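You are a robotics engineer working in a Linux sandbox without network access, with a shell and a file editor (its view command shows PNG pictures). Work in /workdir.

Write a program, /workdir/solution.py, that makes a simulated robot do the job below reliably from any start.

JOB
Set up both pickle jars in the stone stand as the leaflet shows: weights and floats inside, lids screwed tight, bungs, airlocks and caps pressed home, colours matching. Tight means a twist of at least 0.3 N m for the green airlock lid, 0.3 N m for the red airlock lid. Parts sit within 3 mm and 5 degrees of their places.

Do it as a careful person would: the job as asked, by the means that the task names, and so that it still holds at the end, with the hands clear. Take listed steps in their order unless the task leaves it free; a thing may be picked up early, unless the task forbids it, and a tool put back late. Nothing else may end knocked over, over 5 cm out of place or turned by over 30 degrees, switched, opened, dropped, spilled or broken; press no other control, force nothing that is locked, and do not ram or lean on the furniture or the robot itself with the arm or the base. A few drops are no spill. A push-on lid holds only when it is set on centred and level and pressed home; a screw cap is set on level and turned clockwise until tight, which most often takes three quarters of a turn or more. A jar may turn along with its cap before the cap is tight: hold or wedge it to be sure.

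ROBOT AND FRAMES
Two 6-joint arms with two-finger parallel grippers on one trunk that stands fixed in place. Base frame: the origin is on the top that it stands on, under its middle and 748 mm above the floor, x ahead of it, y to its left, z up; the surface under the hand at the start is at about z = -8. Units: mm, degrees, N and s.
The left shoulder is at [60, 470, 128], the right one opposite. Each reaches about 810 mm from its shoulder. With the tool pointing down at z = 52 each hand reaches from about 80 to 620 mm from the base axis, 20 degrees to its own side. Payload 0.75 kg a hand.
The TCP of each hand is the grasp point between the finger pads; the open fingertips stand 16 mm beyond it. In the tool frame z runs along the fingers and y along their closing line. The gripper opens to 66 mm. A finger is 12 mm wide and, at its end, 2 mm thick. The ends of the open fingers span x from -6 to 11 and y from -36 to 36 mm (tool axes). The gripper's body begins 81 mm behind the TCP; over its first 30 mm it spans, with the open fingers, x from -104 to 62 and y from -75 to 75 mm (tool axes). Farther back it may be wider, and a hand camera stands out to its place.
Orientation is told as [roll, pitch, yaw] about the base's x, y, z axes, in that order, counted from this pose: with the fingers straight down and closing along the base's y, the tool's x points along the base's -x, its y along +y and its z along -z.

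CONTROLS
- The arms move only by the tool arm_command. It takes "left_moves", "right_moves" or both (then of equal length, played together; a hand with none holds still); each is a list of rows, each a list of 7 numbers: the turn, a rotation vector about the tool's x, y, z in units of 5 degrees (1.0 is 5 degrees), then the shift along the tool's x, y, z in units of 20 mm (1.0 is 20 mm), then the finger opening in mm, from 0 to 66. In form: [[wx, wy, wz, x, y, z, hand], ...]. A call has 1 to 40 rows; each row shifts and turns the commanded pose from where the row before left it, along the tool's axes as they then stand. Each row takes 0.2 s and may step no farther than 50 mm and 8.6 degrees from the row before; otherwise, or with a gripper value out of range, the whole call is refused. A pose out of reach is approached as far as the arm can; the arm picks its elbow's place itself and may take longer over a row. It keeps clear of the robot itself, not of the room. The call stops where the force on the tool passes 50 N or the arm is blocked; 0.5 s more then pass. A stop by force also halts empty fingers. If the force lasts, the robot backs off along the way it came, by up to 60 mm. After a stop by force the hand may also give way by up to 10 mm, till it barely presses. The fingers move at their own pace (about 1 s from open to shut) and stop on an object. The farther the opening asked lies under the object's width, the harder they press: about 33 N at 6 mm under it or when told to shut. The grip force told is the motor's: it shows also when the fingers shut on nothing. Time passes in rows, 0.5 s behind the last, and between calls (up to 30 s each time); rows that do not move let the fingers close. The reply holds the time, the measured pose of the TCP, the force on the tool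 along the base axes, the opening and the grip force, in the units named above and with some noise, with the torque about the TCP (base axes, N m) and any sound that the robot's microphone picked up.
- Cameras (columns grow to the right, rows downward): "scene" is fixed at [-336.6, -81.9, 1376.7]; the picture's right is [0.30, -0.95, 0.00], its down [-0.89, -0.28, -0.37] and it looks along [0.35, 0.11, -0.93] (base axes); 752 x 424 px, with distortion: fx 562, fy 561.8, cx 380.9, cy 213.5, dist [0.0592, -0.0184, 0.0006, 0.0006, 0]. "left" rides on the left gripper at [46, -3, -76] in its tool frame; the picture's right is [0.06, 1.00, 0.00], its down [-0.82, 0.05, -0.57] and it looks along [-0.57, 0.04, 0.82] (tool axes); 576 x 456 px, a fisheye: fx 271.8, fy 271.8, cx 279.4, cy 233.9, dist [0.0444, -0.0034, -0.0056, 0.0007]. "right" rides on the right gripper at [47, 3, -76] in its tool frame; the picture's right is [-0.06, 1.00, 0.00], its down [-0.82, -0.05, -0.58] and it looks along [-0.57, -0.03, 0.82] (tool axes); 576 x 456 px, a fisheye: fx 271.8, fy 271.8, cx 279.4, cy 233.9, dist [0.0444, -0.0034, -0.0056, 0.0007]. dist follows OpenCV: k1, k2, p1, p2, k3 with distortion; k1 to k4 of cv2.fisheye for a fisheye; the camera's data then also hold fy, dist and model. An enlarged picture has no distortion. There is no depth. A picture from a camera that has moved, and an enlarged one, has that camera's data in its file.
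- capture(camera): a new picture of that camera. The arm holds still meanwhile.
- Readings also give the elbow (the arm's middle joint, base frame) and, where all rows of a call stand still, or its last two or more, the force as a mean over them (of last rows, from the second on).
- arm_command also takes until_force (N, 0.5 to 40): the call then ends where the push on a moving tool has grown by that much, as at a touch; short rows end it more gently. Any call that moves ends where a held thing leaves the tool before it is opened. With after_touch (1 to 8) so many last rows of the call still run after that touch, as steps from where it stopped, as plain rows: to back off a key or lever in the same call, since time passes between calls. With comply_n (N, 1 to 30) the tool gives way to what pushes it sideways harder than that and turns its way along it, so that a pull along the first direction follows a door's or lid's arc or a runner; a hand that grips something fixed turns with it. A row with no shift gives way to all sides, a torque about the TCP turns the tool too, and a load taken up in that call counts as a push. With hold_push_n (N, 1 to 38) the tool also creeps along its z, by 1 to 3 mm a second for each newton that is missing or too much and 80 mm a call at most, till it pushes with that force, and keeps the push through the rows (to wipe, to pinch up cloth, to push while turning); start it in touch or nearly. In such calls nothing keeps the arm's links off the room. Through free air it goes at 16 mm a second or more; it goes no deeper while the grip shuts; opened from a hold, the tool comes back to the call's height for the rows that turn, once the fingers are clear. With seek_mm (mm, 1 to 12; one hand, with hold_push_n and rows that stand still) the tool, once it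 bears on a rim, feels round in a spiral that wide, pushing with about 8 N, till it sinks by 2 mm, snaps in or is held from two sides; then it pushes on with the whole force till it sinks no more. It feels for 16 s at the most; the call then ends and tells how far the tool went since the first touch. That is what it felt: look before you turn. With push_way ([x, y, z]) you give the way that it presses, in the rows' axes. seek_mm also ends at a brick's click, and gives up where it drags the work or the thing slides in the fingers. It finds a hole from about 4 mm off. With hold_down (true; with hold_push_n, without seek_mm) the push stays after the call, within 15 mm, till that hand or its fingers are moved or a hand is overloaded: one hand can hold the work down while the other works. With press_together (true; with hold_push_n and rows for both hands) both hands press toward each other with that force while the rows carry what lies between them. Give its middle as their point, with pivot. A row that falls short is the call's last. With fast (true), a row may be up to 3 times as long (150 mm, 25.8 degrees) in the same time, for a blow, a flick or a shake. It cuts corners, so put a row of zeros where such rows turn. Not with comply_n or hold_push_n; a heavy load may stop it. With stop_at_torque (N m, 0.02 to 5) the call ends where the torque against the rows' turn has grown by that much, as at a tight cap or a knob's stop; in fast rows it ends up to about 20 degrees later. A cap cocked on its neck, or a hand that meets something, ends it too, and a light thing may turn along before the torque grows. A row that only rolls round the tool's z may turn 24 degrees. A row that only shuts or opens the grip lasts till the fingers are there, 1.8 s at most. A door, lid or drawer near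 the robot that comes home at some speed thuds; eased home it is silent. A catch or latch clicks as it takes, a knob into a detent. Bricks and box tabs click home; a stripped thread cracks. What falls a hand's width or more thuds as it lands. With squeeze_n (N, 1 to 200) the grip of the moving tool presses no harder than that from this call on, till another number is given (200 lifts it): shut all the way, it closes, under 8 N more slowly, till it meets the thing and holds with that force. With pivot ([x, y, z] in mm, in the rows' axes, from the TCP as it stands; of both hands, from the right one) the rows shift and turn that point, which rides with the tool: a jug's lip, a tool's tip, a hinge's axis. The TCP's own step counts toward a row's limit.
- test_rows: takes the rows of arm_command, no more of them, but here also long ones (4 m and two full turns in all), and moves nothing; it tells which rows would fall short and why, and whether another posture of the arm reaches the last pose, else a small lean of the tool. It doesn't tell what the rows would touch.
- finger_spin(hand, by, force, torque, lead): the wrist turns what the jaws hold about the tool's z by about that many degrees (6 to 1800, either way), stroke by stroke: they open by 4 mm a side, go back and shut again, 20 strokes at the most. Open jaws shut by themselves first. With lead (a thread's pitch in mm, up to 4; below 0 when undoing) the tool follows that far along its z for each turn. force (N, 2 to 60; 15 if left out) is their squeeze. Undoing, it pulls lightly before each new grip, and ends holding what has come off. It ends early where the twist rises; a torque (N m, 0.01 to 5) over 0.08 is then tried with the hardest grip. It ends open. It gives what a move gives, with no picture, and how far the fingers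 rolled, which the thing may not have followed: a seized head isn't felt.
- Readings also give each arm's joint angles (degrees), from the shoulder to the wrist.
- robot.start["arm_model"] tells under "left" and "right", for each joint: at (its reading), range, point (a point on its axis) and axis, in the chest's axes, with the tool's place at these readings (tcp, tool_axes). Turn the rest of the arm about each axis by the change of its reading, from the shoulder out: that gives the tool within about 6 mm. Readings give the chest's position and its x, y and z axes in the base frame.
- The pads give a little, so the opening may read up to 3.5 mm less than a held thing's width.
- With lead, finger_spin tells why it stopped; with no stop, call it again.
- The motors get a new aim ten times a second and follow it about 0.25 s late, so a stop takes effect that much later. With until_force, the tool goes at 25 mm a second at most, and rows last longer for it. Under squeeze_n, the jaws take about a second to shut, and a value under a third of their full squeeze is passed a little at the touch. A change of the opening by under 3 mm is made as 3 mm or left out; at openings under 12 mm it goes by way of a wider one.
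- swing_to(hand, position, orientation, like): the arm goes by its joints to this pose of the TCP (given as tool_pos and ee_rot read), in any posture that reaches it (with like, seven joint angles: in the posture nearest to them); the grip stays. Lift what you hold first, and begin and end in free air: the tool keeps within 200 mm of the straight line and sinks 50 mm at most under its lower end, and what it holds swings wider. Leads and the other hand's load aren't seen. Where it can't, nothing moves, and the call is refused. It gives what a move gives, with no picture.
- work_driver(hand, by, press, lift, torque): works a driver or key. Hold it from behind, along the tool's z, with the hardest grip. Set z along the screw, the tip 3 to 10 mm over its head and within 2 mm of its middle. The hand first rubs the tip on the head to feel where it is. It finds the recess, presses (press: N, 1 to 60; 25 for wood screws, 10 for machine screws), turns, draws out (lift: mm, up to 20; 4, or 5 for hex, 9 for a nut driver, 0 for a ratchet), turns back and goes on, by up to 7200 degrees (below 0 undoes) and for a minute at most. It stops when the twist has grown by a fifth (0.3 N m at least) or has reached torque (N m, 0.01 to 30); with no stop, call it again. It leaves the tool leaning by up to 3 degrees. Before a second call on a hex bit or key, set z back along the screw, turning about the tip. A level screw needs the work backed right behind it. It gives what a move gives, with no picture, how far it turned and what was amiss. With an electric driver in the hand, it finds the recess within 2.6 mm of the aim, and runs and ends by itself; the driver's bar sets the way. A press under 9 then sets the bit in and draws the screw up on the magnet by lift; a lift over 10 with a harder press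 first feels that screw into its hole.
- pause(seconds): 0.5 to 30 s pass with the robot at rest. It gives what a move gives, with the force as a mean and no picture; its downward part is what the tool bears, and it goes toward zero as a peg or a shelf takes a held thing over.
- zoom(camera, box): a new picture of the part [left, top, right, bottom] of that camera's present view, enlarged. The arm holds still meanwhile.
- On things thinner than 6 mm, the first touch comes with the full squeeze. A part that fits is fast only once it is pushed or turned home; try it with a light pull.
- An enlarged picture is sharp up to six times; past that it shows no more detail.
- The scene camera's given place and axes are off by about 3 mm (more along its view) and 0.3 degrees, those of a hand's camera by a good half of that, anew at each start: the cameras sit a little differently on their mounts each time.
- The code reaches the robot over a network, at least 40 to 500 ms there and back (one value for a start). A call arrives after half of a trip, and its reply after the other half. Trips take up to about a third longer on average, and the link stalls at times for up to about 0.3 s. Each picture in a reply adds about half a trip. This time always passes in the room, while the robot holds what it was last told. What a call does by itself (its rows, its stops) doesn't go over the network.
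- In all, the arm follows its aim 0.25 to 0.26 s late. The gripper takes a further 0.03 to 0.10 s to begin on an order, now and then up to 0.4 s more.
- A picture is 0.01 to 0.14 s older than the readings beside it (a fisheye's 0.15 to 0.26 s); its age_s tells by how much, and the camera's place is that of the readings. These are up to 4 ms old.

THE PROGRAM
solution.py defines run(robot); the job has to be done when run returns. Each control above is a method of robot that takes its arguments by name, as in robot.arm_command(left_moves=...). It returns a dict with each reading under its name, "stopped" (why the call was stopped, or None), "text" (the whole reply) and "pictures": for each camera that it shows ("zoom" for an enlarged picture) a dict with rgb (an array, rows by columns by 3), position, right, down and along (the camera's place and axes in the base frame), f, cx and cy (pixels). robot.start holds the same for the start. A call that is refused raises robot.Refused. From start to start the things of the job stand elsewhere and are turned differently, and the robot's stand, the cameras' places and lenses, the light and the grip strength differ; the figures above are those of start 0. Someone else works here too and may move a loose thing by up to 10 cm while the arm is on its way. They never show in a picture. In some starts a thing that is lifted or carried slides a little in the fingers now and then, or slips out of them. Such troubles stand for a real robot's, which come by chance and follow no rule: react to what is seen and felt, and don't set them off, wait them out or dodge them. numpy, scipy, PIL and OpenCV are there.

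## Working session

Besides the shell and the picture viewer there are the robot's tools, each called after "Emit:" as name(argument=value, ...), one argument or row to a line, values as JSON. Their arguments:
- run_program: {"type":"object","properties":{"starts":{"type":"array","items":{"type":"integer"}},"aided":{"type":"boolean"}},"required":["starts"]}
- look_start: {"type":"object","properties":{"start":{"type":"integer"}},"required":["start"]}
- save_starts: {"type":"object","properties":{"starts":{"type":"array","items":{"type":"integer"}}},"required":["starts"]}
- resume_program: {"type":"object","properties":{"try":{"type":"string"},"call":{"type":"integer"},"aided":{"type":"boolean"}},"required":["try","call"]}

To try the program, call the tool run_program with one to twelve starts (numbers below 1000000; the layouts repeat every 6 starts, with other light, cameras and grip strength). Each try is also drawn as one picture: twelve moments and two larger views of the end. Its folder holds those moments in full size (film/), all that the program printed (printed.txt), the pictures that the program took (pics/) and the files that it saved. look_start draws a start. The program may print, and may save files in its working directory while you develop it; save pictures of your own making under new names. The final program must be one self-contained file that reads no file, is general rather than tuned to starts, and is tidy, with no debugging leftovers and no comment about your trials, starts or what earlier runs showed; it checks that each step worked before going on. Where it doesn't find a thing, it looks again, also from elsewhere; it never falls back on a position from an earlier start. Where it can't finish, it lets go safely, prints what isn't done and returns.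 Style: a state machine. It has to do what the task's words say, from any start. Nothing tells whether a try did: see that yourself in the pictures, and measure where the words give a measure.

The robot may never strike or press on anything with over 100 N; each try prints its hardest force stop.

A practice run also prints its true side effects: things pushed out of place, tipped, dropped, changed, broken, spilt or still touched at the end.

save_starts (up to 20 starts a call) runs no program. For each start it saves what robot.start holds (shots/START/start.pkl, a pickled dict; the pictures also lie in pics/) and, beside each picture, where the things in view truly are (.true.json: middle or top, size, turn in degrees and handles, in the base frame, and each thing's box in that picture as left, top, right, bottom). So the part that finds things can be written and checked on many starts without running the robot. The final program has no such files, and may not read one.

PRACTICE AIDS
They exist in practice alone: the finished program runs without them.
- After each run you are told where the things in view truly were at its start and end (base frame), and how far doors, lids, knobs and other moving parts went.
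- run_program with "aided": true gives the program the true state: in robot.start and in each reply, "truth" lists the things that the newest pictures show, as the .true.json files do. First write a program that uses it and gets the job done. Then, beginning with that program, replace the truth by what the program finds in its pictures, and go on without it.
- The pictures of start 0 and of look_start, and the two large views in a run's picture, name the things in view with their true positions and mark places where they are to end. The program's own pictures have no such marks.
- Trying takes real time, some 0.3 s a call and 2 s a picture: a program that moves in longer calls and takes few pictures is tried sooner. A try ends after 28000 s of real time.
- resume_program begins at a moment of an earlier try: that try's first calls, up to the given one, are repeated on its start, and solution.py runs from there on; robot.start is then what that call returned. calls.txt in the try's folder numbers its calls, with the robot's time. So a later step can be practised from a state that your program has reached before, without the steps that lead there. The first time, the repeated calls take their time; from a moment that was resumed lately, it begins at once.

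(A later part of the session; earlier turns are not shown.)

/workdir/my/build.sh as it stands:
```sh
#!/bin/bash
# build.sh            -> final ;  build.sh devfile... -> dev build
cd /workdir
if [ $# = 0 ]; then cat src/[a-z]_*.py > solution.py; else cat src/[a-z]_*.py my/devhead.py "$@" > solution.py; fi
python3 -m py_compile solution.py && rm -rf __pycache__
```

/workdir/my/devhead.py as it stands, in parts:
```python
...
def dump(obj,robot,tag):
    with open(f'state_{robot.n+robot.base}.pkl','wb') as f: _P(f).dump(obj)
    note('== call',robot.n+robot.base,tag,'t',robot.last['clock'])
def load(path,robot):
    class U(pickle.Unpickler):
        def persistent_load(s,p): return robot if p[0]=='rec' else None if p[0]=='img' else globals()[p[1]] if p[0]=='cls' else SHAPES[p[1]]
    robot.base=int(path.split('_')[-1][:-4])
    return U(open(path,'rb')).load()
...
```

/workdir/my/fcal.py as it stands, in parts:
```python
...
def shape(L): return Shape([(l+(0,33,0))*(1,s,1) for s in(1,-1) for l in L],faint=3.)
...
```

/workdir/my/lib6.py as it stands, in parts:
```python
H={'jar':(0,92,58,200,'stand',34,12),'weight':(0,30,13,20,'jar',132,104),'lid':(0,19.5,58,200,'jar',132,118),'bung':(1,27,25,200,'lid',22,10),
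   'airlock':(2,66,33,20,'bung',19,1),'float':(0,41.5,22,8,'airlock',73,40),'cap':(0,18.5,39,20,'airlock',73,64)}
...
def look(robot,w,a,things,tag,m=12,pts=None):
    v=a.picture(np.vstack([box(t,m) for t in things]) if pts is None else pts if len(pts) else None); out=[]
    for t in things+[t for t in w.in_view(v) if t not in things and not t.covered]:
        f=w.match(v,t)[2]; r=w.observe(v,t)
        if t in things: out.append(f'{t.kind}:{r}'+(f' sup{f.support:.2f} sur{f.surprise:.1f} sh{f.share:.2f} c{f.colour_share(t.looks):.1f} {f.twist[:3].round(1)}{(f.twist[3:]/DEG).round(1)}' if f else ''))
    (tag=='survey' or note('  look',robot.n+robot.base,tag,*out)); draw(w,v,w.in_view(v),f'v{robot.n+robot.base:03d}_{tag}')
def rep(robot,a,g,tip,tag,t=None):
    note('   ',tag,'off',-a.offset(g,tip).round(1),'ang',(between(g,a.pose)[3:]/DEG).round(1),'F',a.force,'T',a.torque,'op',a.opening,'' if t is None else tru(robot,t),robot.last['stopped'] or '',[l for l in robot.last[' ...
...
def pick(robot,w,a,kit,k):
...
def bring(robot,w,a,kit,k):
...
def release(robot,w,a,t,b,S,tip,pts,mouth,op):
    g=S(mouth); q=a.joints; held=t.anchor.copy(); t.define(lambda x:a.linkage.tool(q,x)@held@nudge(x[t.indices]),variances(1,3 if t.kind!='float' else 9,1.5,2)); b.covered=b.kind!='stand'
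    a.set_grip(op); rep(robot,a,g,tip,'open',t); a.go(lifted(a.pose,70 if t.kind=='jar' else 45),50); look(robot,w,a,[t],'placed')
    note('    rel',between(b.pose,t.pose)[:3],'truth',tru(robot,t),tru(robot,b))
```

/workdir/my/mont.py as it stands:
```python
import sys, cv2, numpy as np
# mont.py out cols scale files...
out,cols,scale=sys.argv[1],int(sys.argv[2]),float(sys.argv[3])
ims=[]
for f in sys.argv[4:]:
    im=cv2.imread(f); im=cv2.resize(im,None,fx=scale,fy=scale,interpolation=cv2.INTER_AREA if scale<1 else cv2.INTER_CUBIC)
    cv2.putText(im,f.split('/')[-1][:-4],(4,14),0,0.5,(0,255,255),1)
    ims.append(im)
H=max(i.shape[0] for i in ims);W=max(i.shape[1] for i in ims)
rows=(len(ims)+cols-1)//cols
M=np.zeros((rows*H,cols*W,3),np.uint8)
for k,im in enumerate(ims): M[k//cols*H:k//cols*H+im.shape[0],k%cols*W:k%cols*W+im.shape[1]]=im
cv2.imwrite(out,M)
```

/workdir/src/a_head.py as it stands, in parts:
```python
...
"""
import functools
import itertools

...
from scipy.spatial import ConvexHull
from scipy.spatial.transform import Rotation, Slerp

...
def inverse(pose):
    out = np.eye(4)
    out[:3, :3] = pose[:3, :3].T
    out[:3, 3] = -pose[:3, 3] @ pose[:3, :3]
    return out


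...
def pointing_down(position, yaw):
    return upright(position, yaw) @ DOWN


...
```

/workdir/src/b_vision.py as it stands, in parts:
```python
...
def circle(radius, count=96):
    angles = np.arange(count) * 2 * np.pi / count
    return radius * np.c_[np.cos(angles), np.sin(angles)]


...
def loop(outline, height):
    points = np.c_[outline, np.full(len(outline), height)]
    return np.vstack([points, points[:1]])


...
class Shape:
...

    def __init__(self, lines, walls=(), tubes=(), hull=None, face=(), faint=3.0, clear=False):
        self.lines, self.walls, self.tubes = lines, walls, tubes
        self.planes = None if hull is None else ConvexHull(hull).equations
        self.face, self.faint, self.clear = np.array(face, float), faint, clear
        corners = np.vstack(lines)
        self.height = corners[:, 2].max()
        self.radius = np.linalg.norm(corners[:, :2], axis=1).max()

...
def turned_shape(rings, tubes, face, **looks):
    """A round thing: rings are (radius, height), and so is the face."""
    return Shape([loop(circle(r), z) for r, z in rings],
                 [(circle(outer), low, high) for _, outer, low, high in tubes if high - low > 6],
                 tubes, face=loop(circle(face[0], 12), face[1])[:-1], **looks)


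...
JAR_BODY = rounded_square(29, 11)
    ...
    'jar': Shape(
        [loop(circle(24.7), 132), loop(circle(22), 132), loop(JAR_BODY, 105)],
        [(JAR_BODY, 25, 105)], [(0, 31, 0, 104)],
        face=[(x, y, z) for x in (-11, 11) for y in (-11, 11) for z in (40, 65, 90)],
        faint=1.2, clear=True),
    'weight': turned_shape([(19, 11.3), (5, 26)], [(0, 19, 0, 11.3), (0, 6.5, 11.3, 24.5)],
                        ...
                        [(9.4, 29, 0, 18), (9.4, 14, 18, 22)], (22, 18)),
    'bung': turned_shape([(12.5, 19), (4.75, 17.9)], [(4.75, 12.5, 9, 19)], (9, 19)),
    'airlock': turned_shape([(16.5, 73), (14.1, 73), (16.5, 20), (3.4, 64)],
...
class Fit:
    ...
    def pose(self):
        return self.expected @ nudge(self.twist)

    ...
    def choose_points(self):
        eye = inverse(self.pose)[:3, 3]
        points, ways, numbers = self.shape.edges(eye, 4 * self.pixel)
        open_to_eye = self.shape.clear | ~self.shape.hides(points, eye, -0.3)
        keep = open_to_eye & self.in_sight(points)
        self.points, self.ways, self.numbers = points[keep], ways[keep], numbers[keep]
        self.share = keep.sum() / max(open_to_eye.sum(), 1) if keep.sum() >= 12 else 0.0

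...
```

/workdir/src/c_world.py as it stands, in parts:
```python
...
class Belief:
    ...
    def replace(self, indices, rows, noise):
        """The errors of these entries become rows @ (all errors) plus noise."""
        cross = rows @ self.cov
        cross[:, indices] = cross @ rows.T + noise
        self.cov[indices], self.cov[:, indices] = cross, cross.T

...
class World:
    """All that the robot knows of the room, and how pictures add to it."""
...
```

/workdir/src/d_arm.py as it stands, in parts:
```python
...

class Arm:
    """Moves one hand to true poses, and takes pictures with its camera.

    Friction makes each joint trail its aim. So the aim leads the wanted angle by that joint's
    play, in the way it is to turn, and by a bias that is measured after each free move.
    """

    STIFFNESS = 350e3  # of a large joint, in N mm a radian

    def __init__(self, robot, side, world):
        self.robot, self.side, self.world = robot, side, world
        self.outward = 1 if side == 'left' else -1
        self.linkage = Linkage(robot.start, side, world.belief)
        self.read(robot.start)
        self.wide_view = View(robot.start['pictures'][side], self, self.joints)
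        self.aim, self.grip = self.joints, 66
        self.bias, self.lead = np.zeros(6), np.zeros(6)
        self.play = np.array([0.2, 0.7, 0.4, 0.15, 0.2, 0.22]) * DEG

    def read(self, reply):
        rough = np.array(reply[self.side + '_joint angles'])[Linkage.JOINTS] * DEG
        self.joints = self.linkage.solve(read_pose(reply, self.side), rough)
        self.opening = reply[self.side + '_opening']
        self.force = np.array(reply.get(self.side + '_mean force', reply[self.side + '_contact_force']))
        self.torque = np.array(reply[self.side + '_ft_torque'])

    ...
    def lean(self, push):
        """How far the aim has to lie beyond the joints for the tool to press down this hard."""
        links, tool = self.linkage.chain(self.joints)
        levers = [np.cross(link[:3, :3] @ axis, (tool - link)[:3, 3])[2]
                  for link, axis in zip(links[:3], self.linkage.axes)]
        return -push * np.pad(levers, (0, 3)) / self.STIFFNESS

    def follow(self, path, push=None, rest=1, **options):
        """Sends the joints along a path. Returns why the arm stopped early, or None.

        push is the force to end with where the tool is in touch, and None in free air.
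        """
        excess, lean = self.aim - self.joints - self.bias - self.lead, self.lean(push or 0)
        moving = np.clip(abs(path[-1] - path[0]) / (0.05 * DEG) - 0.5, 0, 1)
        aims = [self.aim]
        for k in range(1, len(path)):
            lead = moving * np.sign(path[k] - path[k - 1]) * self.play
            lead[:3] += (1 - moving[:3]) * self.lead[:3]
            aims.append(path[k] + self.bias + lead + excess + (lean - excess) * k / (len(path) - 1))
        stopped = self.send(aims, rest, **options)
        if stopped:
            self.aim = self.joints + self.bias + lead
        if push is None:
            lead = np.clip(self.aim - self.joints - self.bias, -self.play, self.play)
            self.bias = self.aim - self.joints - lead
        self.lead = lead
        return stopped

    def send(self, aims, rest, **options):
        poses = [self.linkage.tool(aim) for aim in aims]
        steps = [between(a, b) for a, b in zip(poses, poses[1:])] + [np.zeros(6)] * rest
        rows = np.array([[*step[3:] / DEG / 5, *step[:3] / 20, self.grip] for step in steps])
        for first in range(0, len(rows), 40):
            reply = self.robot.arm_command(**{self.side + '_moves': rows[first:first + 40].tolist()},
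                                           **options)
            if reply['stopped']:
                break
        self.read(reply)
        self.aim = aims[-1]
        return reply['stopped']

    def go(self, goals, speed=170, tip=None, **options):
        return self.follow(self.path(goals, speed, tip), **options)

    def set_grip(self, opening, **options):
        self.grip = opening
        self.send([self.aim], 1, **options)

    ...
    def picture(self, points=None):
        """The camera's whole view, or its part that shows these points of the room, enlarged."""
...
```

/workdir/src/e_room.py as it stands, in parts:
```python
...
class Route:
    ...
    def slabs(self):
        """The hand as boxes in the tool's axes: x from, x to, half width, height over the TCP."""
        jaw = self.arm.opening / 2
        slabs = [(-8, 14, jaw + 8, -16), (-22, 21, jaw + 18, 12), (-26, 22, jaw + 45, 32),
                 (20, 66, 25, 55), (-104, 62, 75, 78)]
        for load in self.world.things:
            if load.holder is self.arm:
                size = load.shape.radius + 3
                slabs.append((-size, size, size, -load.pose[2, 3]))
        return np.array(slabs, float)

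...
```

```bash
cd /workdir && R=runs/013_start0; python3 my/mont.py my/m.png 3 0.7 $R/v148* $R/v158* $R/v160* $R/v162* $R/v178* $R/v182*; python3 - <<'E'
import pickle
log=pickle.load(open('/workdir/runs/013_start0/log.pkl','rb'))
for i,(n,kw,r) in enumerate(log):
    if 60<=i<=70 and 'left_opening' in r: print(i+94,r['left_opening'],r['left_grasp_force'],{k:v for k,v in kw.items() if 'moves' not in k})
    if 'heard' in r['text']: print({k:v for k,v in r.items() if not k.startswith(('left','right','chest','truth','text'))})
print([(r['left_opening'],r['left_grasp_force']) for n,kw,r in log[:12] if 'left_opening' in r])
E
```

```text
154 46.6 0.0 {}
155 46.6 0.0 {}
156 15.2 32.8 {'squeeze_n': 200}
157 15.4 33.3 {}
159 15.4 32.7 {}
161 22.2 33.6 {}
163 23.1 32.9 {}
164 23.1 33.0 {}
{'stopped': None, 'clock': 319.8, 'heard': 'snap', 'pictures': {}}
[(56.8, 33.1), (56.8, 33.2), (66.0, 0.0), (66.0, 0.0), (66.0, 0.2), (66.0, 0.1), (56.8, 19.4), (56.8, 19.3), (56.8, 18.7), (56.8, 19.2), (56.8, 19.0), (56.8, 19.2)]
```

View /workdir/my/m.png

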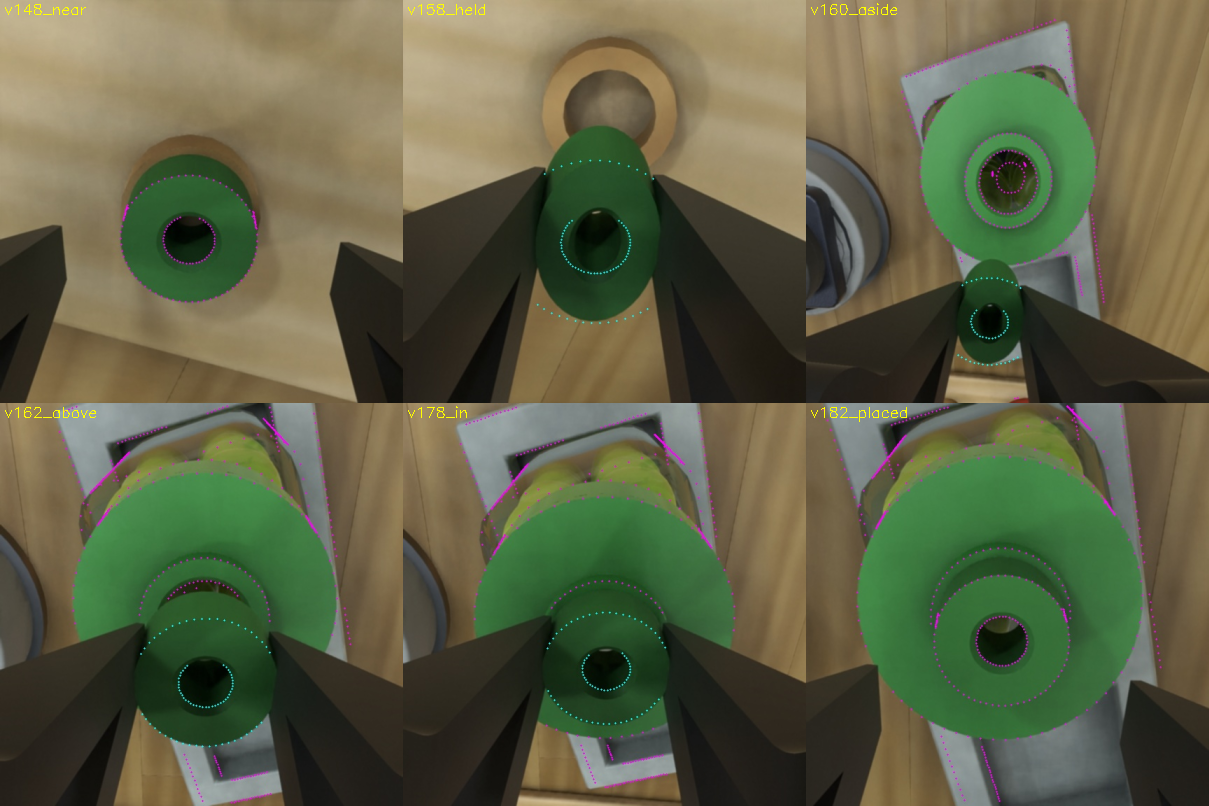

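```bash
cd /workdir && cat > my/e8.py <<'E'
H['airlock']=(2,66,33,10,'bung',19,1); H['float']=(0,41.5,22,6,'airlock',73,40); H['cap']=(0,18.5,39,8,'airlock',73,64)
def main(robot):
    w,arms,kits=load('/workdir/runs/013_start0/state_182.pkl',robot); a,kit=arms[0],kits[0]
    depth=lambda:(inverse(b.pose)@a.pose@t.pose)[2,3]
    for k in('airlock','float','cap'):
        dump((w,arms,kits),robot,'pick '+k); pick(robot,w,a,kit,k); S,tip,b,pts=bring(robot,w,a,kit,k); t=kit[k]; mouth=H[k][5]
        dump((w,arms,kits),robot,'fit '+k)
        if k=='float':
            for h in(-4,-12,-20,-23): a.go(S(mouth+h),25,push=0,rest=2); rep(robot,a,S(mouth),tip,f'h {h}',t)
        else:
            for push in(0,0,0,0,5,10,15,20,25,30):
                if push==10: a.set_grip(0,squeeze_n=200)
                a.go(S(depth()-4),25,push=push,rest=2); rep(robot,a,S(mouth),tip,f'push {push}',t)
                if robot.last.get('heard'): break
            look(robot,w,a,[t,b],'in',pts=pts()); a.go(S(depth()),25,push=0)
        release(robot,w,a,t,b,S,tip,pts,mouth,H[k][2]+10)
E
my/build.sh my/lib6.py my/e8.py
```

```text
(no output)
```

Emit:
resume_program(
  try="013_start0",
  call=182,
  aided=true,
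)

```text
start 0: the program ran to its end; ended at 482 s after 92 calls; force stops 0; side effects: none; picture: runs/014_start0/film.png
truly, at the start (base frame, mm): jar stand middle [149.0, 8.0, 9.0], turned -71.0 degrees; green tomato jar middle [254.0, 225.0, 68.0], turned -84.0 degrees; pickle weight middle [248.0, 335.0, 15.0], turned -84.0 degrees; airlock float middle [59.0, 264.0, 19.0], turned -84.0 degrees; red pepper jar middle [267.0, -188.0, 68.0], turned -94.0 degrees; pickle weight middle [264.0, -298.0, 15.0], turned -94.0 degrees; airlock float middle [74.0, -232.0, 19.0], turned -94.0 degrees; green airlock lid middle [159.0, 216.0, 13.0], turned -84.0 degrees; green bung middle [80.0, 203.0, 13.0], turned -84.0 degrees; green airlock middle [158.0, 331.0, 41.0], turned -84.0 degrees; green airlock cap middle [68.0, 329.0, 8.0], turned -84.0 degrees; red airlock lid middle [173.0, -181.0, 13.0], turned -94.0 degrees; red bung middle [93.0, -170.0, 13.0], turned -94.0 degrees; red airlock middle [174.0, -296.0, 41.0], turned -94.0 degrees; red airlock cap middle [84.0, -296.0, 8.0], turned -94.0 degrees; pickling leaflet middle [452.0, 32.0, 125.0], turned -86.0 degrees
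truly, at the end (base frame, mm): jar stand middle [148.0, 8.0, 9.0], turned -73.0 degrees; green tomato jar middle [132.0, 57.0, 70.0], turned -71.0 degrees; pickle weight middle [205.0, 288.0, 15.0], turned -82.0 degrees; red pepper jar middle [267.0, -188.0, 68.0], turned -94.0 degrees; pickle weight middle [264.0, -298.0, 15.0], turned -94.0 degrees; airlock float middle [74.0, -232.0, 19.0], turned -94.0 degrees; green airlock lid middle [132.0, 57.0, 134.0], turned 105.0 degrees; green bung middle [132.0, 57.0, 147.0], turned -92.0 degrees; green airlock middle [132.0, 57.0, 177.0], turned -80.0 degrees; green airlock cap middle [132.0, 57.0, 211.0], turned -80.0 degrees; red airlock lid middle [173.0, -181.0, 13.0], turned -94.0 degrees; red bung middle [93.0, -170.0, 13.0], turned -94.0 degrees; red airlock middle [174.0, -296.0, 41.0], turned -94.0 degrees; red airlock cap middle [84.0, -296.0, 8.0], turned -94.0 degrees; pepper board middle [174.0, -236.0, 7.0], turned -94.0 degrees; tomato board middle [159.0, 272.0, 7.0], turned -84.0 degrees
```

```bash
cd /workdir && cat runs/014*/notes.txt | sed 's/  */ /g' | cut -c1-220; head -3 runs/013*/calls.txt; tail -1 runs/013*/calls.txt
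```

```text
== call 182 pick airlock t 328.9
pick green airlock yaw -90
 look 184 hover airlock:True sup0.90 sur0.8 sh1.00 c1.0 [0.7 0.5 0.2][-0. -0.2 0. ]
 look 186 near airlock:True sup0.94 sur1.0 sh1.00 c1.0 [ 0.1 0.2 -0.3][ 0.1 0.1 -0. ]
 at grip off [ 0.4 -0.1 1.1] ang [ 0.1 0. -0. ] F [-1. -0.3 2.5] T [0.21 0.06 0. ] op 55.0 [158. 332. 41. -84. 0.] 
 shut off [0.5 0.4 0.7] ang [ 0.1 0. -0. ] F [-0.22 0.97 2.95] T [0.03 0.06 0.02] op 32.3 [158. 332. 41. -84. 0.] 
 lifted off [-2.1 0.1 -0.5] ang [-0.1 0. 0.1] F [ 0.8 -2.1 -3.5] T [-0.12 -0.11 0.02] op 32.1 [156. 331. 85. -84. 1.] 
 look 191 held airlock:True sup0.84 sur1.6 sh0.98 c1.0 [ 0.8 -0.1 0.3][-0.2 -0.8 0. ]
 inhand [ 0.55 0.16 66.32] axis [ 1.06 -0.06]
bring green airlock yaw -90
 look 193 aside bung:True sup0.94 sur0.6 sh1.00 c1.0 [-0.6 0.3 0.5][-0. 0.1 0. ] airlock:True sup0.87 sur0.5 sh0.97 c1.0 [ 0. 0. -0.1][0. 0. 0.1]
 look 195 above bung:None airlock:True sup0.80 sur1.0 sh0.98 c1.0 [-0.1 0.1 -0. ][0. 0.1 0. ]
 lined off [-0.1 -0.4 2.6] ang [ 0.1 -0.5 -0. ] F [-0.2 -1.3 0.7] T [ 0.16 -0.03 0.01] op 32.1 [133. 57. 196. -84. 0.] 
 base [133. 58. 147. -91. 0.]
== call 197 fit airlock t 355.7
 push 0 off [ 0.1 -0.8 0.7] ang [ 0.1 -0.6 -0. ] F [ 0.71 -1.19 3.29] T [ 0.2 0.06 -0.04] op 32.1 [133. 57. 194. -84. 0.] 
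 push 0 off [-0.4 -0. -1.9] ang [ 0.1 -0.4 -0.1] F [0.58 0.01 2.01] T [0.06 0.08 0. ] op 32.1 [133. 58. 191. -84. 0.] 
 push 0 off [-0.4 0.5 -4.8] ang [ 0.1 -0.3 -0.1] F [ 0.42 -1.12 3.02] T [ 0.14 0.04 -0.02] op 32.1 [132. 58. 188. -84. 0.] 
 push 0 off [-0.5 0.2 -6.8] ang [ 0.1 -0.3 -0.1] F [ 0.72 -1.44 2.61] T [ 0.16 0.06 -0.03] op 32.1 [132. 58. 186. -84. 0.] 
 push 5 off [ -0.6 0.3 -10.8] ang [ 0.1 0. -0.1] F [ 0.56 -0.88 2.7 ] T [ 0.14 0.06 -0.04] op 32.1 [132. 58. 182. -84. 0.] 
 push 10 off [ -0.6 0.1 -16.5] ang [ 0. -0.1 0.2] F [ 0.66 -5.73 17.21] T [0.27 0.02 0. ] op 31.7 [132. 58. 177. -85. 0.] 
 push 15 off [ -0.5 -0.2 -16.5] ang [ 0.1 -0.7 0. ] F [ 0.34 -6.76 22.62] T [ 0.32 0.04 -0.02] op 31.7 [132. 58. 177. -84. 0.] 
 push 20 off [ -0.3 -0.1 -16.5] ang [ 0. -0.7 -0. ] F [-0.11 2.86 16.86] T [-0.07 0.11 0. ] op 31.7 [133. 58. 177. -84. 0.] 
 push 25 off [ -0.1 0.3 -16.5] ang [ 0. -0.6 -0. ] F [-0.1 0.21 18.63] T [-0.07 0.06 0.01] op 31.7 [133. 58. 177. -84. 0.] 
 push 30 off [ -0.1 0.3 -16.6] ang [ 0. -0.6 -0. ] F [ 0.39 0.4 22.27] T [ 0. 0.04 -0.02] op 31.7 [133. 58. 176. -84. 0.] 
 look 209 in airlock:True sup0.93 sur2.3 sh0.95 c1.0 [0.1 0.2 0.1][ 0.2 -0.1 -0.1] bung:None
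 open off [ -1.5 1.8 -15.6] ang [ 0.1 -0.2 -0.3] F [-0.49 4.99 -2.72] T [-0.03 -0.08 0.03] op 42.7 [132. 57. 177. -81. 0.] 
 look 213 placed airlock:True sup0.96 sur1.6 sh1.00 c1.0 [ 1.9 0.4 -0.5][0. 0. 0.3]
 rel [-0.45 -0.13 2.74] truth [132. 57. 177. -81. 0.] [132. 57. 147. -92. 0.]
== call 213 pick float t 378.5
pick green float yaw -90
 look 215 hover float:True sup0.98 sur0.7 sh1.00 c1.0 [-0.4 0.1 0.7][ 0. 0.1 -0. ]
 look 217 near float:True sup0.93 sur0.8 sh1.00 c1.0 [-0.4 0.1 -0.2][-0. -0. -0.]
 at grip off [ 0.7 -0.2 0.5] ang [-0.3 -0.1 -0.3] F [-1.3 -6. -3. ] T [-0.2 -0.02 -0.05] op 42.7 [ 59. 265. 19. -84. 0.] 
 shut off [1. 1.5 0.7] ang [-0.2 -0.1 -0.3] F [-0.69 -6. -1.45] T [ 0.2 -0.02 0.02] op 21.6 [ 60. 265. 20. -84. 0.] 
 lifted off [-1.8 0.9 0.3] ang [ 0.5 -0.1 0.4] F [-1.4 -0.8 -5. ] T [-0.16 -0.03 -0.04] op 21.6 [ 57. 265. 64. -85. 1.] 
 look 225 held float:True sup0.93 sur0.8 sh0.79 c1.0 [-0.3 0.3 -0.1][ 0.2 -0.2 -0. ]
 inhand [ 0.92 0.17 42.26] axis [ 0.04 -0.04]
bring green float yaw -90
 look 227 aside airlock:True sup0.92 sur0.6 sh1.00 c1.0 [0.3 0. 0.3][-0.1 0.1 0.1] float:True sup0.91 sur0.2 sh0.79 c1.0 [-0. -0. -0.][ 0. -0. -0.]
 look 229 above airlock:True sup0.91 sur0.7 sh0.74 c1.0 [ 0.5 0. -0.2][-0. -0.2 -0.2] float:True sup0.92 sur0.2 sh0.79 c1.0 [ 0. 0. -0.][ 0. 0. -0.]
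 lined off [0.1 0.1 4.7] ang [-0.2 -0.1 -0.1] F [-0.2 -3.7 -0.2] T [ 0.03 0.04 -0.04] op 21.6 [133. 57. 235. -84. 0.] 
 base [132. 57. 177. -81. 0.]
== call 232 fit float t 412.4
 h -4 off [-0.1 -0.1 -3.1] ang [-0.2 -0.3 -0.1] F [ 1.31 -11.24 4.61] T [0.18 0.02 0.01] op 21.6 [133. 57. 227. -84. 0.] 
 h -12 off [ 0.5 -0.4 -10.6] ang [-0.2 -0.5 -0.2] F [ 1.1 -10.3 3.79] T [ 0.2 -0.03 0.06] op 21.6 [133. 57. 219. -84. 0.] 
 h -20 off [ 1.1 -0.2 -20.5] ang [ 0.3 -0.1 -0.2] F [ 0.03 -0.76 2.93] T [ 0.17 -0.02 0.01] op 21.6 [134. 57. 210. -84. 0.] 
 h -23 off [ 1.1 -0.4 -23. ] ang [-0.1 -0.1 -0.2] F [ 1.81 -10.24 3.22] T [ 0.13 0.09 -0.03] op 21.6 [134. 57. 207. -84. 0.] 
 open off [ 1.2 -0.4 -22.9] ang [-0.1 -0.2 -0.2] F [ 1.67 -10.72 3.34] T [ 0.18 -0.01 -0.03] op 31.7 [134. 57. 190. -84. 0.] 
 look 239 placed float:True sup0.98 sur2.0 sh0.66 c1.0 [ -0.7 0.3 -16.5][-0.2 0.4 0. ]
 rel [-0.14 1.34 33.55] truth [134. 57. 190. -84. 0.] [132. 57. 177. -81. 0.]
== call 239 pick cap t 422.7
pick green cap yaw -90
 look 241 hover cap:True sup0.95 sur0.9 sh1.00 c1.0 [ 0.2 0.7 -0.8][ 0.2 -0. -0. ]
 look 243 near cap:True sup0.92 sur0.7 sh1.00 c1.0 [-0.3 0.3 0.1][0. 0. 0.]
 at grip off [0.2 0.2 0.2] ang [-0.1 -0.4 -0.4] F [-1. -5.7 -1.2] T [ 0.15 -0.03 0. ] op 60.5 [ 67. 329. 8. -84. 0.] 
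 shut off [-0.2 0.6 -0.2] ang [-0. -0.5 -0.2] F [-0.42 -5.21 -0.89] T [-0.17 -0.05 -0.03] op 38.5 [ 67. 330. 8. -84. 0.] 
 lifted off [-1.5 2.2 0.9] ang [ 0.1 -0.3 -0. ] F [ 0.8 -1.9 -6.2] T [-0.2 -0.04 0. ] op 38.5 [ 66. 331. 55. -85. 0.] 
 look 252 held cap:True sup0.88 sur1.2 sh0.95 c1.0 [-0.6 0.2 -0.4][0. 0. 0.]
 inhand [ 2.01 0.14 18.73] axis [-0.53 -0.04]
bring green cap yaw -90
 look 254 aside airlock:True sup0.91 sur0.4 sh0.83 c1.0 [0.3 0.1 0.3][ 0.1 -0. 0. ] cap:True sup0.81 sur0.4 sh0.94 c1.0 [-0.1 -0. 0. ][-0. 0.1 0. ]
 look 256 above airlock:True sup0.93 sur1.2 sh0.31 c1.0 [ 0.4 -0.2 -0.6][0.1 0.1 0.2] cap:True sup0.88 sur0.2 sh0.96 c1.0 [-0. 0. 0.][0. 0. 0.1]
 lined off [0.1 0.1 3.4] ang [0. 0.1 0.2] F [-2.2 8.8 -3.7] T [-0.02 -0.04 0.01] op 38.5 [133. 57. 223. -85. 0.] 
 base [132. 57. 177. -81. 0.]
== call 260 fit cap t 460.7
 push 0 off [-0.6 -0.2 -1.5] ang [-0. -0. 0.2] F [ 1.94 -9.94 3.65] T [0.18 0. 0.02] op 38.5 [132. 57. 218. -85. 0.] 
 push 0 off [-0.6 0.4 -6.3] ang [-0. -0.1 -0.1] F [ 1.38 -10.78 3.6 ] T [0.18 0.03 0.02] op 38.5 [132. 57. 213. -84. 0.] 
 push 0 off [ 0.3 -0.6 -10.7] ang [-0.1 -0.2 -0.2] F [ 0.57 -4.01 8.91] T [0.21 0.06 0.01] op 38.5 [133. 57. 212. -84. 0.] 
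 push 0 off [ 0.3 -0.1 -15.2] ang [-0.1 -0.1 -0.2] F [ 0.77 -4.3 8.31] T [ 0.24 0.04 -0.01] op 38.3 [133. 57. 212. -82. 0.] 
 push 5 off [ -0. 0.3 -19.4] ang [ 0.2 -0. -0.2] F [ 0.01 -2.57 9.18] T [0.2 0.07 0.02] op 37.8 [132. 57. 212. -80. 0.] 
 push 10 off [ 0.2 -0.1 -19.8] ang [-0.1 -0.6 -0.1] F [ 0.76 -5.28 21.63] T [ 0.35 0.14 -0.02] op 37.4 [132. 57. 211. -80. 1.] 
 push 15 off [ 0.1 0.4 -19.8] ang [ 0. -0.5 0.2] F [ 0.21 -0.74 21.45] T [-0.12 0.09 -0.03] op 37.4 [132. 57. 211. -80. 0.] 
 push 20 off [ -0.1 0.6 -21.1] ang [-0. -0.4 -0.2] F [ 1.06 -3.96 25.69] T [0.27 0.09 0. ] op 37.4 [132. 58. 210. -80. 0.] ['heard: snap']
 look 270 in cap:False sup0.26 sur2.6 sh0.55 c1.0 [ 0.3 -0.1 0. ][ 0. 0.2 -0. ] airlock:False sup0.21 sur1.5 sh0.55 c1.0 [-0.4 -0.1 -0.3][-0.1 -0.2 0.1]
 open off [ -0.5 0.1 -20.8] ang [-0.1 0.2 0.2] F [-0.41 6.92 -2.06] T [ 0.2 0.08 -0.02] op 49.3 [132. 57. 211. -80. 0.] 
 look 274 placed cap:True sup0.55 sur4.0 sh1.00 c1.0 [-0.6 0.3 11.3][-0.1 2. -0.1]
 rel [-0.54 0.17 63.2 ] truth [132. 57. 211. -80. 0.] [132. 57. 177. -80. 0.]
1 2.3 s arm_command
2 6.3 s arm_command
3 6.6 s capture
182 328.9 s zoom
```

```bash
cd /workdir
python3 - <<'E'
import pickle
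for s in range(14):
    d=pickle.load(open(f'/workdir/shots/{s}/start.pkl','rb')); print(s,d['left_tool_pos'],d['left_ee_rot'][2],d['right_tool_pos'],d['right_ee_rot'][2])
E
python3 - <<'E'
s=open('/workdir/src/a_head.py').read()
s=s.replace("import functools\n","import collections\nimport functools\n").replace("Rotation, Slerp","Rotation")
open('/workdir/src/a_head.py','w').write(s)

s=open('/workdir/src/b_vision.py').read()
s=s.replace("""        [loop(circle(24.7), 132), loop(circle(22), 132), loop(JAR_BODY, 105)],
        [(JAR_BODY, 25, 105)], [(0, 31, 0, 104)],""","""        [loop(circle(24.7), 132), loop(circle(22), 132), loop(JAR_BODY, 105), loop(JAR_BODY, 0)],
        [(JAR_BODY, 5, 105)], hull=np.vstack([loop(JAR_BODY[::3], z) for z in (0, 104)]),""").replace("faint=1.2, clear=True)","faint=1.2)")
s=s.replace(", faint=3.0, clear=False):",", faint=3.0):").replace("self.face, self.faint, self.clear = np.array(face, float), faint, clear","self.face, self.faint = np.array(face, float), faint").replace("self.shape.clear | ~self.shape","~self.shape")
s=s.replace("turned_shape([(12.5, 19), (4.75, 17.9)], [(4.75, 12.5, 9, 19)], (9, 19))","turned_shape([(12.5, 19), (4.75, 17.9), (12.5, 7)], [(4.75, 12.5, 7, 19)], (9, 19))")
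open('/workdir/src/b_vision.py','w').write(s)

s=open('/workdir/src/d_arm.py').read()
s=s.replace("self.aim, self.grip = self.joints, 66\n","self.aim, self.grip, self.heard = self.joints, OPEN, ''\n")
s=s.replace("""            if reply['stopped']:
                break""","""            self.heard += str(reply.get('heard') or '')
            if reply['stopped']:
                break""")
s=s.replace("""            lead[:3] += (1 - moving[:3]) * self.lead[:3]
""","""            lead[:3] += (1 - moving[:3]) * self.lead[:3]
            if push:
                lead[1:3] = np.clip(lead[1:3] + 2 * lean[1:3], -self.play[1:3], self.play[1:3])
""")
s=s.replace("self.force = np.array(reply.get(self.side + '_mean force', reply[self.side + '_contact_force']))","self.force = np.array(reply[self.side + '_contact_force'])")
s=s.replace("class Arm:","OPEN, FULL_SQUEEZE = 66, 200\n\n\nclass Arm:")
open('/workdir/src/d_arm.py','w').write(s)

s=open('/workdir/src/e_room.py').read()
s=s.replace("jaw = self.arm.opening / 2","jaw = (self.arm.grip or self.arm.opening) / 2")
open('/workdir/src/e_room.py','w').write(s)
E
cat > my/e9.py <<'E'
def around(p,r,h=0): return np.array([p+np.array([a,b,c]) for a in(-r,r) for b in(-r,r) for c in(0,h)])
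def main(robot):
    w=World(); arms=[Arm(robot,h,w) for h in('left','right')]
    for a in arms: a.go(pointing_down((250,a.outward*400,280),0))
    robot.capture(camera='scene')
    for a in arms:
        s=a.outward
        for x,y,z in((130,245,275),(215,165,275),(30,200,250),(170,50,250)):
            a.go(pointing_down((x,s*y,z),-s*90)); a.picture(); a.picture(around(np.array([x,s*y,0]),140,60))
        u=robot.truth[('green tomato jar' if s>0 else 'red pepper jar',None)]['centre']
        a.go(pointing_down((u[0]+5,u[1]-5,215),-s*90)); a.picture(around(np.array([u[0],u[1],0]),55,135))
        a.go(pointing_down((170,s*330,260),-s*90))
E
my/build.sh my/e9.py
```

```text
0 [407.4, 413.2, 266.8] 0.0 [289.9, -7.9, 211.1] 0.0
1 [331.4, 125.5, 217.3] 0.0 [325.6, -140.7, 264.5] 0.0
2 [296.3, 350.1, 321.7] -0.1 [395.0, -470.2, 204.1] 0.0
3 [375.0, 184.6, 215.3] -0.1 [346.2, -73.0, 214.2] 0.0
4 [321.7, 148.2, 249.0] 0.1 [327.5, -136.5, 217.2] 0.1
5 [346.9, 278.2, 282.0] 0.0 [395.2, -470.0, 203.6] 0.3
6 [306.3, 285.2, 292.0] 0.0 [348.6, -63.7, 211.6] 0.0
7 [311.2, 170.2, 274.7] 0.0 [341.6, -94.0, 238.8] 0.0
8 [341.5, 367.6, 311.0] -0.1 [289.7, -14.0, 213.7] 0.0
9 [316.7, 159.0, 289.1] -0.1 [344.2, -85.1, 214.5] 0.1
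10 [331.2, 126.6, 259.2] -0.1 [330.6, -127.9, 217.0] 0.0
11 [395.2, 359.7, 268.8] -0.1 [289.5, -14.3, 213.6] 0.0
12 [314.3, 276.5, 333.1] 0.1 [290.0, -6.7, 211.6] 0.0
13 [372.0, 192.1, 217.6] -0.1 [341.3, -94.4, 248.7] 0.0
```

Emit:
run_program(
  starts=[1,2,3,4,5,12],
  aided=true,
)

```text
start 1: the program ran to its end; ended at 42 s after 33 calls; force stops 0; side effects: none; picture: runs/015_start1/film.png
truly, at the start (base frame, mm): jar stand middle [158.0, -9.0, 13.0], turned -68.0 degrees; green tomato jar middle [217.0, 181.0, 72.0], turned -87.0 degrees; pickle weight middle [215.0, 291.0, 19.0], turned -87.0 degrees; airlock float middle [24.0, 228.0, 23.0], turned -87.0 degrees; red pepper jar middle [281.0, -193.0, 72.0], turned -86.0 degrees; pickle weight middle [293.0, -302.0, 19.0], turned -86.0 degrees; airlock float middle [95.0, -263.0, 23.0], turned -86.0 degrees; green airlock lid middle [122.0, 175.0, 17.0], turned -87.0 degrees; green bung middle [42.0, 166.0, 16.0], turned -87.0 degrees; green airlock middle [125.0, 291.0, 44.0], turned -87.0 degrees; green airlock cap middle [35.0, 291.0, 12.0], turned -87.0 degrees; red airlock lid middle [186.0, -199.0, 17.0], turned -86.0 degrees; red bung middle [106.0, -199.0, 16.0], turned -86.0 degrees; red airlock middle [203.0, -313.0, 44.0], turned -86.0 degrees; red airlock cap middle [114.0, -325.0, 12.0], turned -86.0 degrees; pickling leaflet middle [430.0, -45.0, 128.0], turned -84.0 degrees
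truly, at the end (base frame, mm): jar stand middle [158.0, -9.0, 13.0], turned -68.0 degrees; green tomato jar middle [217.0, 181.0, 72.0], turned -87.0 degrees; pickle weight middle [215.0, 291.0, 19.0], turned -87.0 degrees; airlock float middle [24.0, 228.0, 23.0], turned -87.0 degrees; red pepper jar middle [281.0, -193.0, 72.0], turned -86.0 degrees; pickle weight middle [293.0, -302.0, 19.0], turned -86.0 degrees; airlock float middle [95.0, -263.0, 23.0], turned -86.0 degrees; green airlock lid middle [122.0, 175.0, 17.0], turned -87.0 degrees; green bung middle [42.0, 166.0, 16.0], turned -87.0 degrees; green airlock middle [125.0, 291.0, 44.0], turned -87.0 degrees; green airlock cap middle [35.0, 291.0, 12.0], turned -87.0 degrees; red airlock lid middle [186.0, -199.0, 17.0], turned -86.0 degrees; red bung middle [106.0, -199.0, 16.0], turned -86.0 degrees; red airlock middle [203.0, -313.0, 44.0], turned -86.0 degrees; red airlock cap middle [114.0, -325.0, 12.0], turned -86.0 degrees; pepper board middle [194.0, -254.0, 11.0], turned -86.0 degrees

start 2: the program ran to its end; ended at 36 s after 33 calls; force stops 0; side effects: none; picture: runs/015_start2/film.png
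truly, at the start (base frame, mm): jar stand middle [164.0, 13.0, 10.0], turned -69.0 degrees; green tomato jar middle [236.0, 210.0, 69.0], turned -91.0 degrees; pickle weight middle [243.0, 320.0, 16.0], turned -91.0 degrees; airlock float middle [47.0, 270.0, 20.0], turned -91.0 degrees; red pepper jar middle [211.0, -168.0, 69.0], turned -94.0 degrees; pickle weight middle [208.0, -278.0, 16.0], turned -94.0 degrees; airlock float middle [17.0, -211.0, 20.0], turned -94.0 degrees; green airlock lid middle [141.0, 211.0, 14.0], turned -91.0 degrees; green bung middle [61.0, 207.0, 14.0], turned -91.0 degrees; green airlock middle [153.0, 326.0, 42.0], turned -91.0 degrees; green airlock cap middle [63.0, 333.0, 9.0], turned -91.0 degrees; red airlock lid middle [117.0, -160.0, 14.0], turned -94.0 degrees; red bung middle [37.0, -149.0, 14.0], turned -94.0 degrees; red airlock middle [118.0, -276.0, 42.0], turned -94.0 degrees; red airlock cap middle [27.0, -275.0, 9.0], turned -94.0 degrees; checked towel middle [288.0, -589.0, 15.0], its own corners [[260.0, -579.0, -6.0], [386.0, -541.0, -6.0], [389.0, -631.0, -6.0], [138.0, -678.0, -6.0]], 23% lying open
truly, at the end (base frame, mm): jar stand middle [164.0, 13.0, 10.0], turned -69.0 degrees; green tomato jar middle [236.0, 210.0, 69.0], turned -91.0 degrees; pickle weight middle [243.0, 320.0, 16.0], turned -91.0 degrees; airlock float middle [47.0, 270.0, 20.0], turned -91.0 degrees; red pepper jar middle [211.0, -168.0, 69.0], turned -94.0 degrees; pickle weight middle [208.0, -278.0, 16.0], turned -94.0 degrees; airlock float middle [17.0, -211.0, 20.0], turned -94.0 degrees; green airlock lid middle [141.0, 211.0, 14.0], turned -91.0 degrees; green bung middle [61.0, 207.0, 14.0], turned -91.0 degrees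; green airlock middle [153.0, 326.0, 42.0], turned -91.0 degrees; green airlock cap middle [63.0, 333.0, 9.0], turned -91.0 degrees; red airlock lid middle [117.0, -160.0, 14.0], turned -94.0 degrees; red bung middle [37.0, -149.0, 14.0], turned -94.0 degrees; red airlock middle [118.0, -276.0, 42.0], turned -94.0 degrees; red airlock cap middle [27.0, -275.0, 9.0], turned -94.0 degrees; tomato board middle [147.0, 266.0, 8.0], turned -91.0 degrees

start 3: the program ran to its end; ended at 49 s after 33 calls; force stops 0; side effects: none; picture: runs/015_start3/film.png
truly, at the start (base frame, mm): jar stand middle [223.0, -15.0, 11.0], turned -93.0 degrees; green tomato jar middle [262.0, 217.0, 70.0], turned -86.0 degrees; pickle weight middle [259.0, 327.0, 17.0], turned -86.0 degrees; airlock float middle [69.0, 261.0, 21.0], turned -86.0 degrees; red pepper jar middle [215.0, -189.0, 70.0], turned -88.0 degrees; pickle weight middle [224.0, -299.0, 17.0], turned -88.0 degrees; airlock float middle [27.0, -255.0, 21.0], turned -88.0 degrees; green airlock lid middle [168.0, 210.0, 15.0], turned -86.0 degrees; green bung middle [88.0, 199.0, 15.0], turned -86.0 degrees; green airlock middle [169.0, 325.0, 43.0], turned -86.0 degrees; green airlock cap middle [79.0, 325.0, 10.0], turned -86.0 degrees; red airlock lid middle [120.0, -193.0, 15.0], turned -88.0 degrees; red bung middle [40.0, -191.0, 15.0], turned -88.0 degrees; red airlock middle [135.0, -307.0, 43.0], turned -88.0 degrees; red airlock cap middle [45.0, -317.0, 10.0], turned -88.0 degrees; pickling leaflet middle [438.0, -36.0, 127.0], turned -101.0 degrees
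truly, at the end (base frame, mm): jar stand middle [223.0, -15.0, 11.0], turned -93.0 degrees; green tomato jar middle [262.0, 217.0, 70.0], turned -86.0 degrees; pickle weight middle [259.0, 327.0, 17.0], turned -86.0 degrees; airlock float middle [69.0, 261.0, 21.0], turned -86.0 degrees; red pepper jar middle [215.0, -189.0, 70.0], turned -88.0 degrees; pickle weight middle [224.0, -299.0, 17.0], turned -88.0 degrees; airlock float middle [27.0, -255.0, 21.0], turned -88.0 degrees; green airlock lid middle [168.0, 210.0, 15.0], turned -86.0 degrees; green bung middle [88.0, 199.0, 15.0], turned -86.0 degrees; green airlock middle [169.0, 325.0, 43.0], turned -86.0 degrees; green airlock cap middle [79.0, 325.0, 10.0], turned -86.0 degrees; red airlock lid middle [120.0, -193.0, 15.0], turned -88.0 degrees; red bung middle [40.0, -191.0, 15.0], turned -88.0 degrees; red airlock middle [135.0, -307.0, 43.0], turned -88.0 degrees; red airlock cap middle [45.0, -317.0, 10.0], turned -88.0 degrees; tomato board middle [169.0, 265.0, 9.0], turned -86.0 degrees

start 4: the program ran to its end; ended at 50 s after 33 calls; force stops 0; side effects: none; picture: runs/015_start4/film.png
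truly, at the start (base frame, mm): jar stand middle [168.0, -22.0, 13.0], turned -82.0 degrees; green tomato jar middle [194.0, 178.0, 72.0], turned -85.0 degrees; pickle weight middle [190.0, 288.0, 19.0], turned -85.0 degrees; airlock float middle [0.0, 220.0, 23.0], turned -85.0 degrees; red pepper jar middle [192.0, -202.0, 72.0], turned -92.0 degrees; pickle weight middle [193.0, -312.0, 19.0], turned -92.0 degrees; airlock float middle [0.0, -254.0, 23.0], turned -92.0 degrees; green airlock lid middle [99.0, 170.0, 17.0], turned -85.0 degrees; green bung middle [20.0, 158.0, 16.0], turned -85.0 degrees; green airlock middle [100.0, 285.0, 44.0], turned -85.0 degrees; green airlock cap middle [9.0, 284.0, 12.0], turned -85.0 degrees; red airlock lid middle [97.0, -199.0, 17.0], turned -92.0 degrees; red bung middle [17.0, -191.0, 16.0], turned -92.0 degrees; red airlock middle [103.0, -314.0, 44.0], turned -92.0 degrees; red airlock cap middle [13.0, -317.0, 12.0], turned -92.0 degrees; pickling leaflet middle [381.0, -1.0, 129.0], turned -91.0 degrees
truly, at the end (base frame, mm): jar stand middle [168.0, -22.0, 13.0], turned -82.0 degrees; green tomato jar middle [194.0, 178.0, 72.0], turned -85.0 degrees; pickle weight middle [190.0, 288.0, 19.0], turned -85.0 degrees; airlock float middle [0.0, 220.0, 23.0], turned -85.0 degrees; red pepper jar middle [192.0, -202.0, 72.0], turned -92.0 degrees; pickle weight middle [193.0, -312.0, 19.0], turned -92.0 degrees; airlock float middle [0.0, -254.0, 23.0], turned -92.0 degrees; green airlock lid middle [99.0, 170.0, 17.0], turned -85.0 degrees; green bung middle [20.0, 158.0, 16.0], turned -85.0 degrees; green airlock middle [100.0, 285.0, 44.0], turned -85.0 degrees; green airlock cap middle [9.0, 284.0, 12.0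], turned -85.0 degrees; red airlock lid middle [97.0, -199.0, 17.0], turned -92.0 degrees; red bung middle [17.0, -191.0, 16.0], turned -92.0 degrees; red airlock middle [103.0, -314.0, 44.0], turned -92.0 degrees; red airlock cap middle [13.0, -317.0, 12.0], turned -92.0 degrees; pepper board middle [100.0, -254.0, 11.0], turned -92.0 degrees

start 5: the program ran to its end; ended at 44 s after 33 calls; force stops 0; side effects: none; picture: runs/015_start5/film.png
truly, at the start (base frame, mm): jar stand middle [130.0, -1.0, 11.0], turned -101.0 degrees; green tomato jar middle [227.0, 190.0, 70.0], turned -89.0 degrees; pickle weight middle [231.0, 300.0, 17.0], turned -89.0 degrees; airlock float middle [37.0, 245.0, 21.0], turned -89.0 degrees; red pepper jar middle [210.0, -191.0, 70.0], turned -100.0 degrees; pickle weight middle [197.0, -300.0, 17.0], turned -100.0 degrees; airlock float middle [13.0, -216.0, 21.0], turned -100.0 degrees; green airlock lid middle [133.0, 188.0, 15.0], turned -89.0 degrees; green bung middle [53.0, 182.0, 15.0], turned -89.0 degrees; green airlock middle [141.0, 304.0, 43.0], turned -89.0 degrees; green airlock cap middle [51.0, 308.0, 10.0], turned -89.0 degrees; red airlock lid middle [116.0, -175.0, 15.0], turned -100.0 degrees; red bung middle [38.0, -157.0, 15.0], turned -100.0 degrees; red airlock middle [107.0, -290.0, 43.0], turned -100.0 degrees; red airlock cap middle [17.0, -281.0, 10.0], turned -100.0 degrees; checked towel middle [271.0, -616.0, 16.0], its own corners [[243.0, -606.0, -5.0], [369.0, -568.0, -5.0], [372.0, -659.0, -5.0], [120.0, -705.0, -5.0]], 23% lying open
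truly, at the end (base frame, mm): jar stand middle [130.0, -1.0, 11.0], turned -101.0 degrees; green tomato jar middle [227.0, 190.0, 70.0], turned -89.0 degrees; pickle weight middle [231.0, 300.0, 17.0], turned -89.0 degrees; airlock float middle [37.0, 245.0, 21.0], turned -89.0 degrees; red pepper jar middle [210.0, -191.0, 70.0], turned -100.0 degrees; pickle weight middle [197.0, -300.0, 17.0], turned -100.0 degrees; airlock float middle [13.0, -216.0, 21.0], turned -100.0 degrees; green airlock lid middle [133.0, 188.0, 15.0], turned -89.0 degrees; green bung middle [53.0, 182.0, 15.0], turned -89.0 degrees; green airlock middle [141.0, 304.0, 43.0], turned -89.0 degrees; green airlock cap middle [51.0, 308.0, 10.0], turned -89.0 degrees; red airlock lid middle [116.0, -175.0, 15.0], turned -100.0 degrees; red bung middle [38.0, -157.0, 15.0], turned -100.0 degrees; red airlock middle [107.0, -290.0, 43.0], turned -100.0 degrees; red airlock cap middle [17.0, -281.0, 10.0], turned -100.0 degrees; tomato board middle [137.0, 244.0, 9.0], turned -89.0 degrees

start 12: the program ran to its end; ended at 56 s after 33 calls; force stops 0; side effects: none; picture: runs/015_start12/film.png
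truly, at the start (base frame, mm): jar stand middle [149.0, 8.0, 9.0], turned -71.0 degrees; green tomato jar middle [254.0, 225.0, 68.0], turned -84.0 degrees; pickle weight middle [248.0, 335.0, 15.0], turned -84.0 degrees; airlock float middle [59.0, 264.0, 19.0], turned -84.0 degrees; red pepper jar middle [267.0, -188.0, 68.0], turned -94.0 degrees; pickle weight middle [264.0, -298.0, 15.0], turned -94.0 degrees; airlock float middle [74.0, -232.0, 19.0], turned -94.0 degrees; green airlock lid middle [159.0, 216.0, 13.0], turned -84.0 degrees; green bung middle [80.0, 203.0, 13.0], turned -84.0 degrees; green airlock middle [158.0, 331.0, 41.0], turned -84.0 degrees; green airlock cap middle [68.0, 329.0, 8.0], turned -84.0 degrees; red airlock lid middle [173.0, -181.0, 13.0], turned -94.0 degrees; red bung middle [93.0, -170.0, 13.0], turned -94.0 degrees; red airlock middle [174.0, -296.0, 41.0], turned -94.0 degrees; red airlock cap middle [84.0, -296.0, 8.0], turned -94.0 degrees; pickling leaflet middle [452.0, 32.0, 125.0], turned -86.0 degrees
truly, at the end (base frame, mm): jar stand middle [149.0, 8.0, 9.0], turned -71.0 degrees; green tomato jar middle [254.0, 225.0, 68.0], turned -84.0 degrees; pickle weight middle [248.0, 335.0, 15.0], turned -84.0 degrees; airlock float middle [59.0, 264.0, 19.0], turned -84.0 degrees; red pepper jar middle [267.0, -188.0, 68.0], turned -94.0 degrees; pickle weight middle [264.0, -298.0, 15.0], turned -94.0 degrees; airlock float middle [74.0, -232.0, 19.0], turned -94.0 degrees; green airlock lid middle [159.0, 216.0, 13.0], turned -84.0 degrees; green bung middle [80.0, 203.0, 13.0], turned -84.0 degrees; green airlock middle [158.0, 331.0, 41.0], turned -84.0 degrees; green airlock cap middle [68.0, 329.0,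 8.0], turned -84.0 degrees; red airlock lid middle [173.0, -181.0, 13.0], turned -94.0 degrees; red bung middle [93.0, -170.0, 13.0], turned -94.0 degrees; red airlock middle [174.0, -296.0, 41.0], turned -94.0 degrees; red airlock cap middle [84.0, -296.0, 8.0], turned -94.0 degrees; tomato board middle [159.0, 271.0, 7.0], turned -84.0 degrees
```

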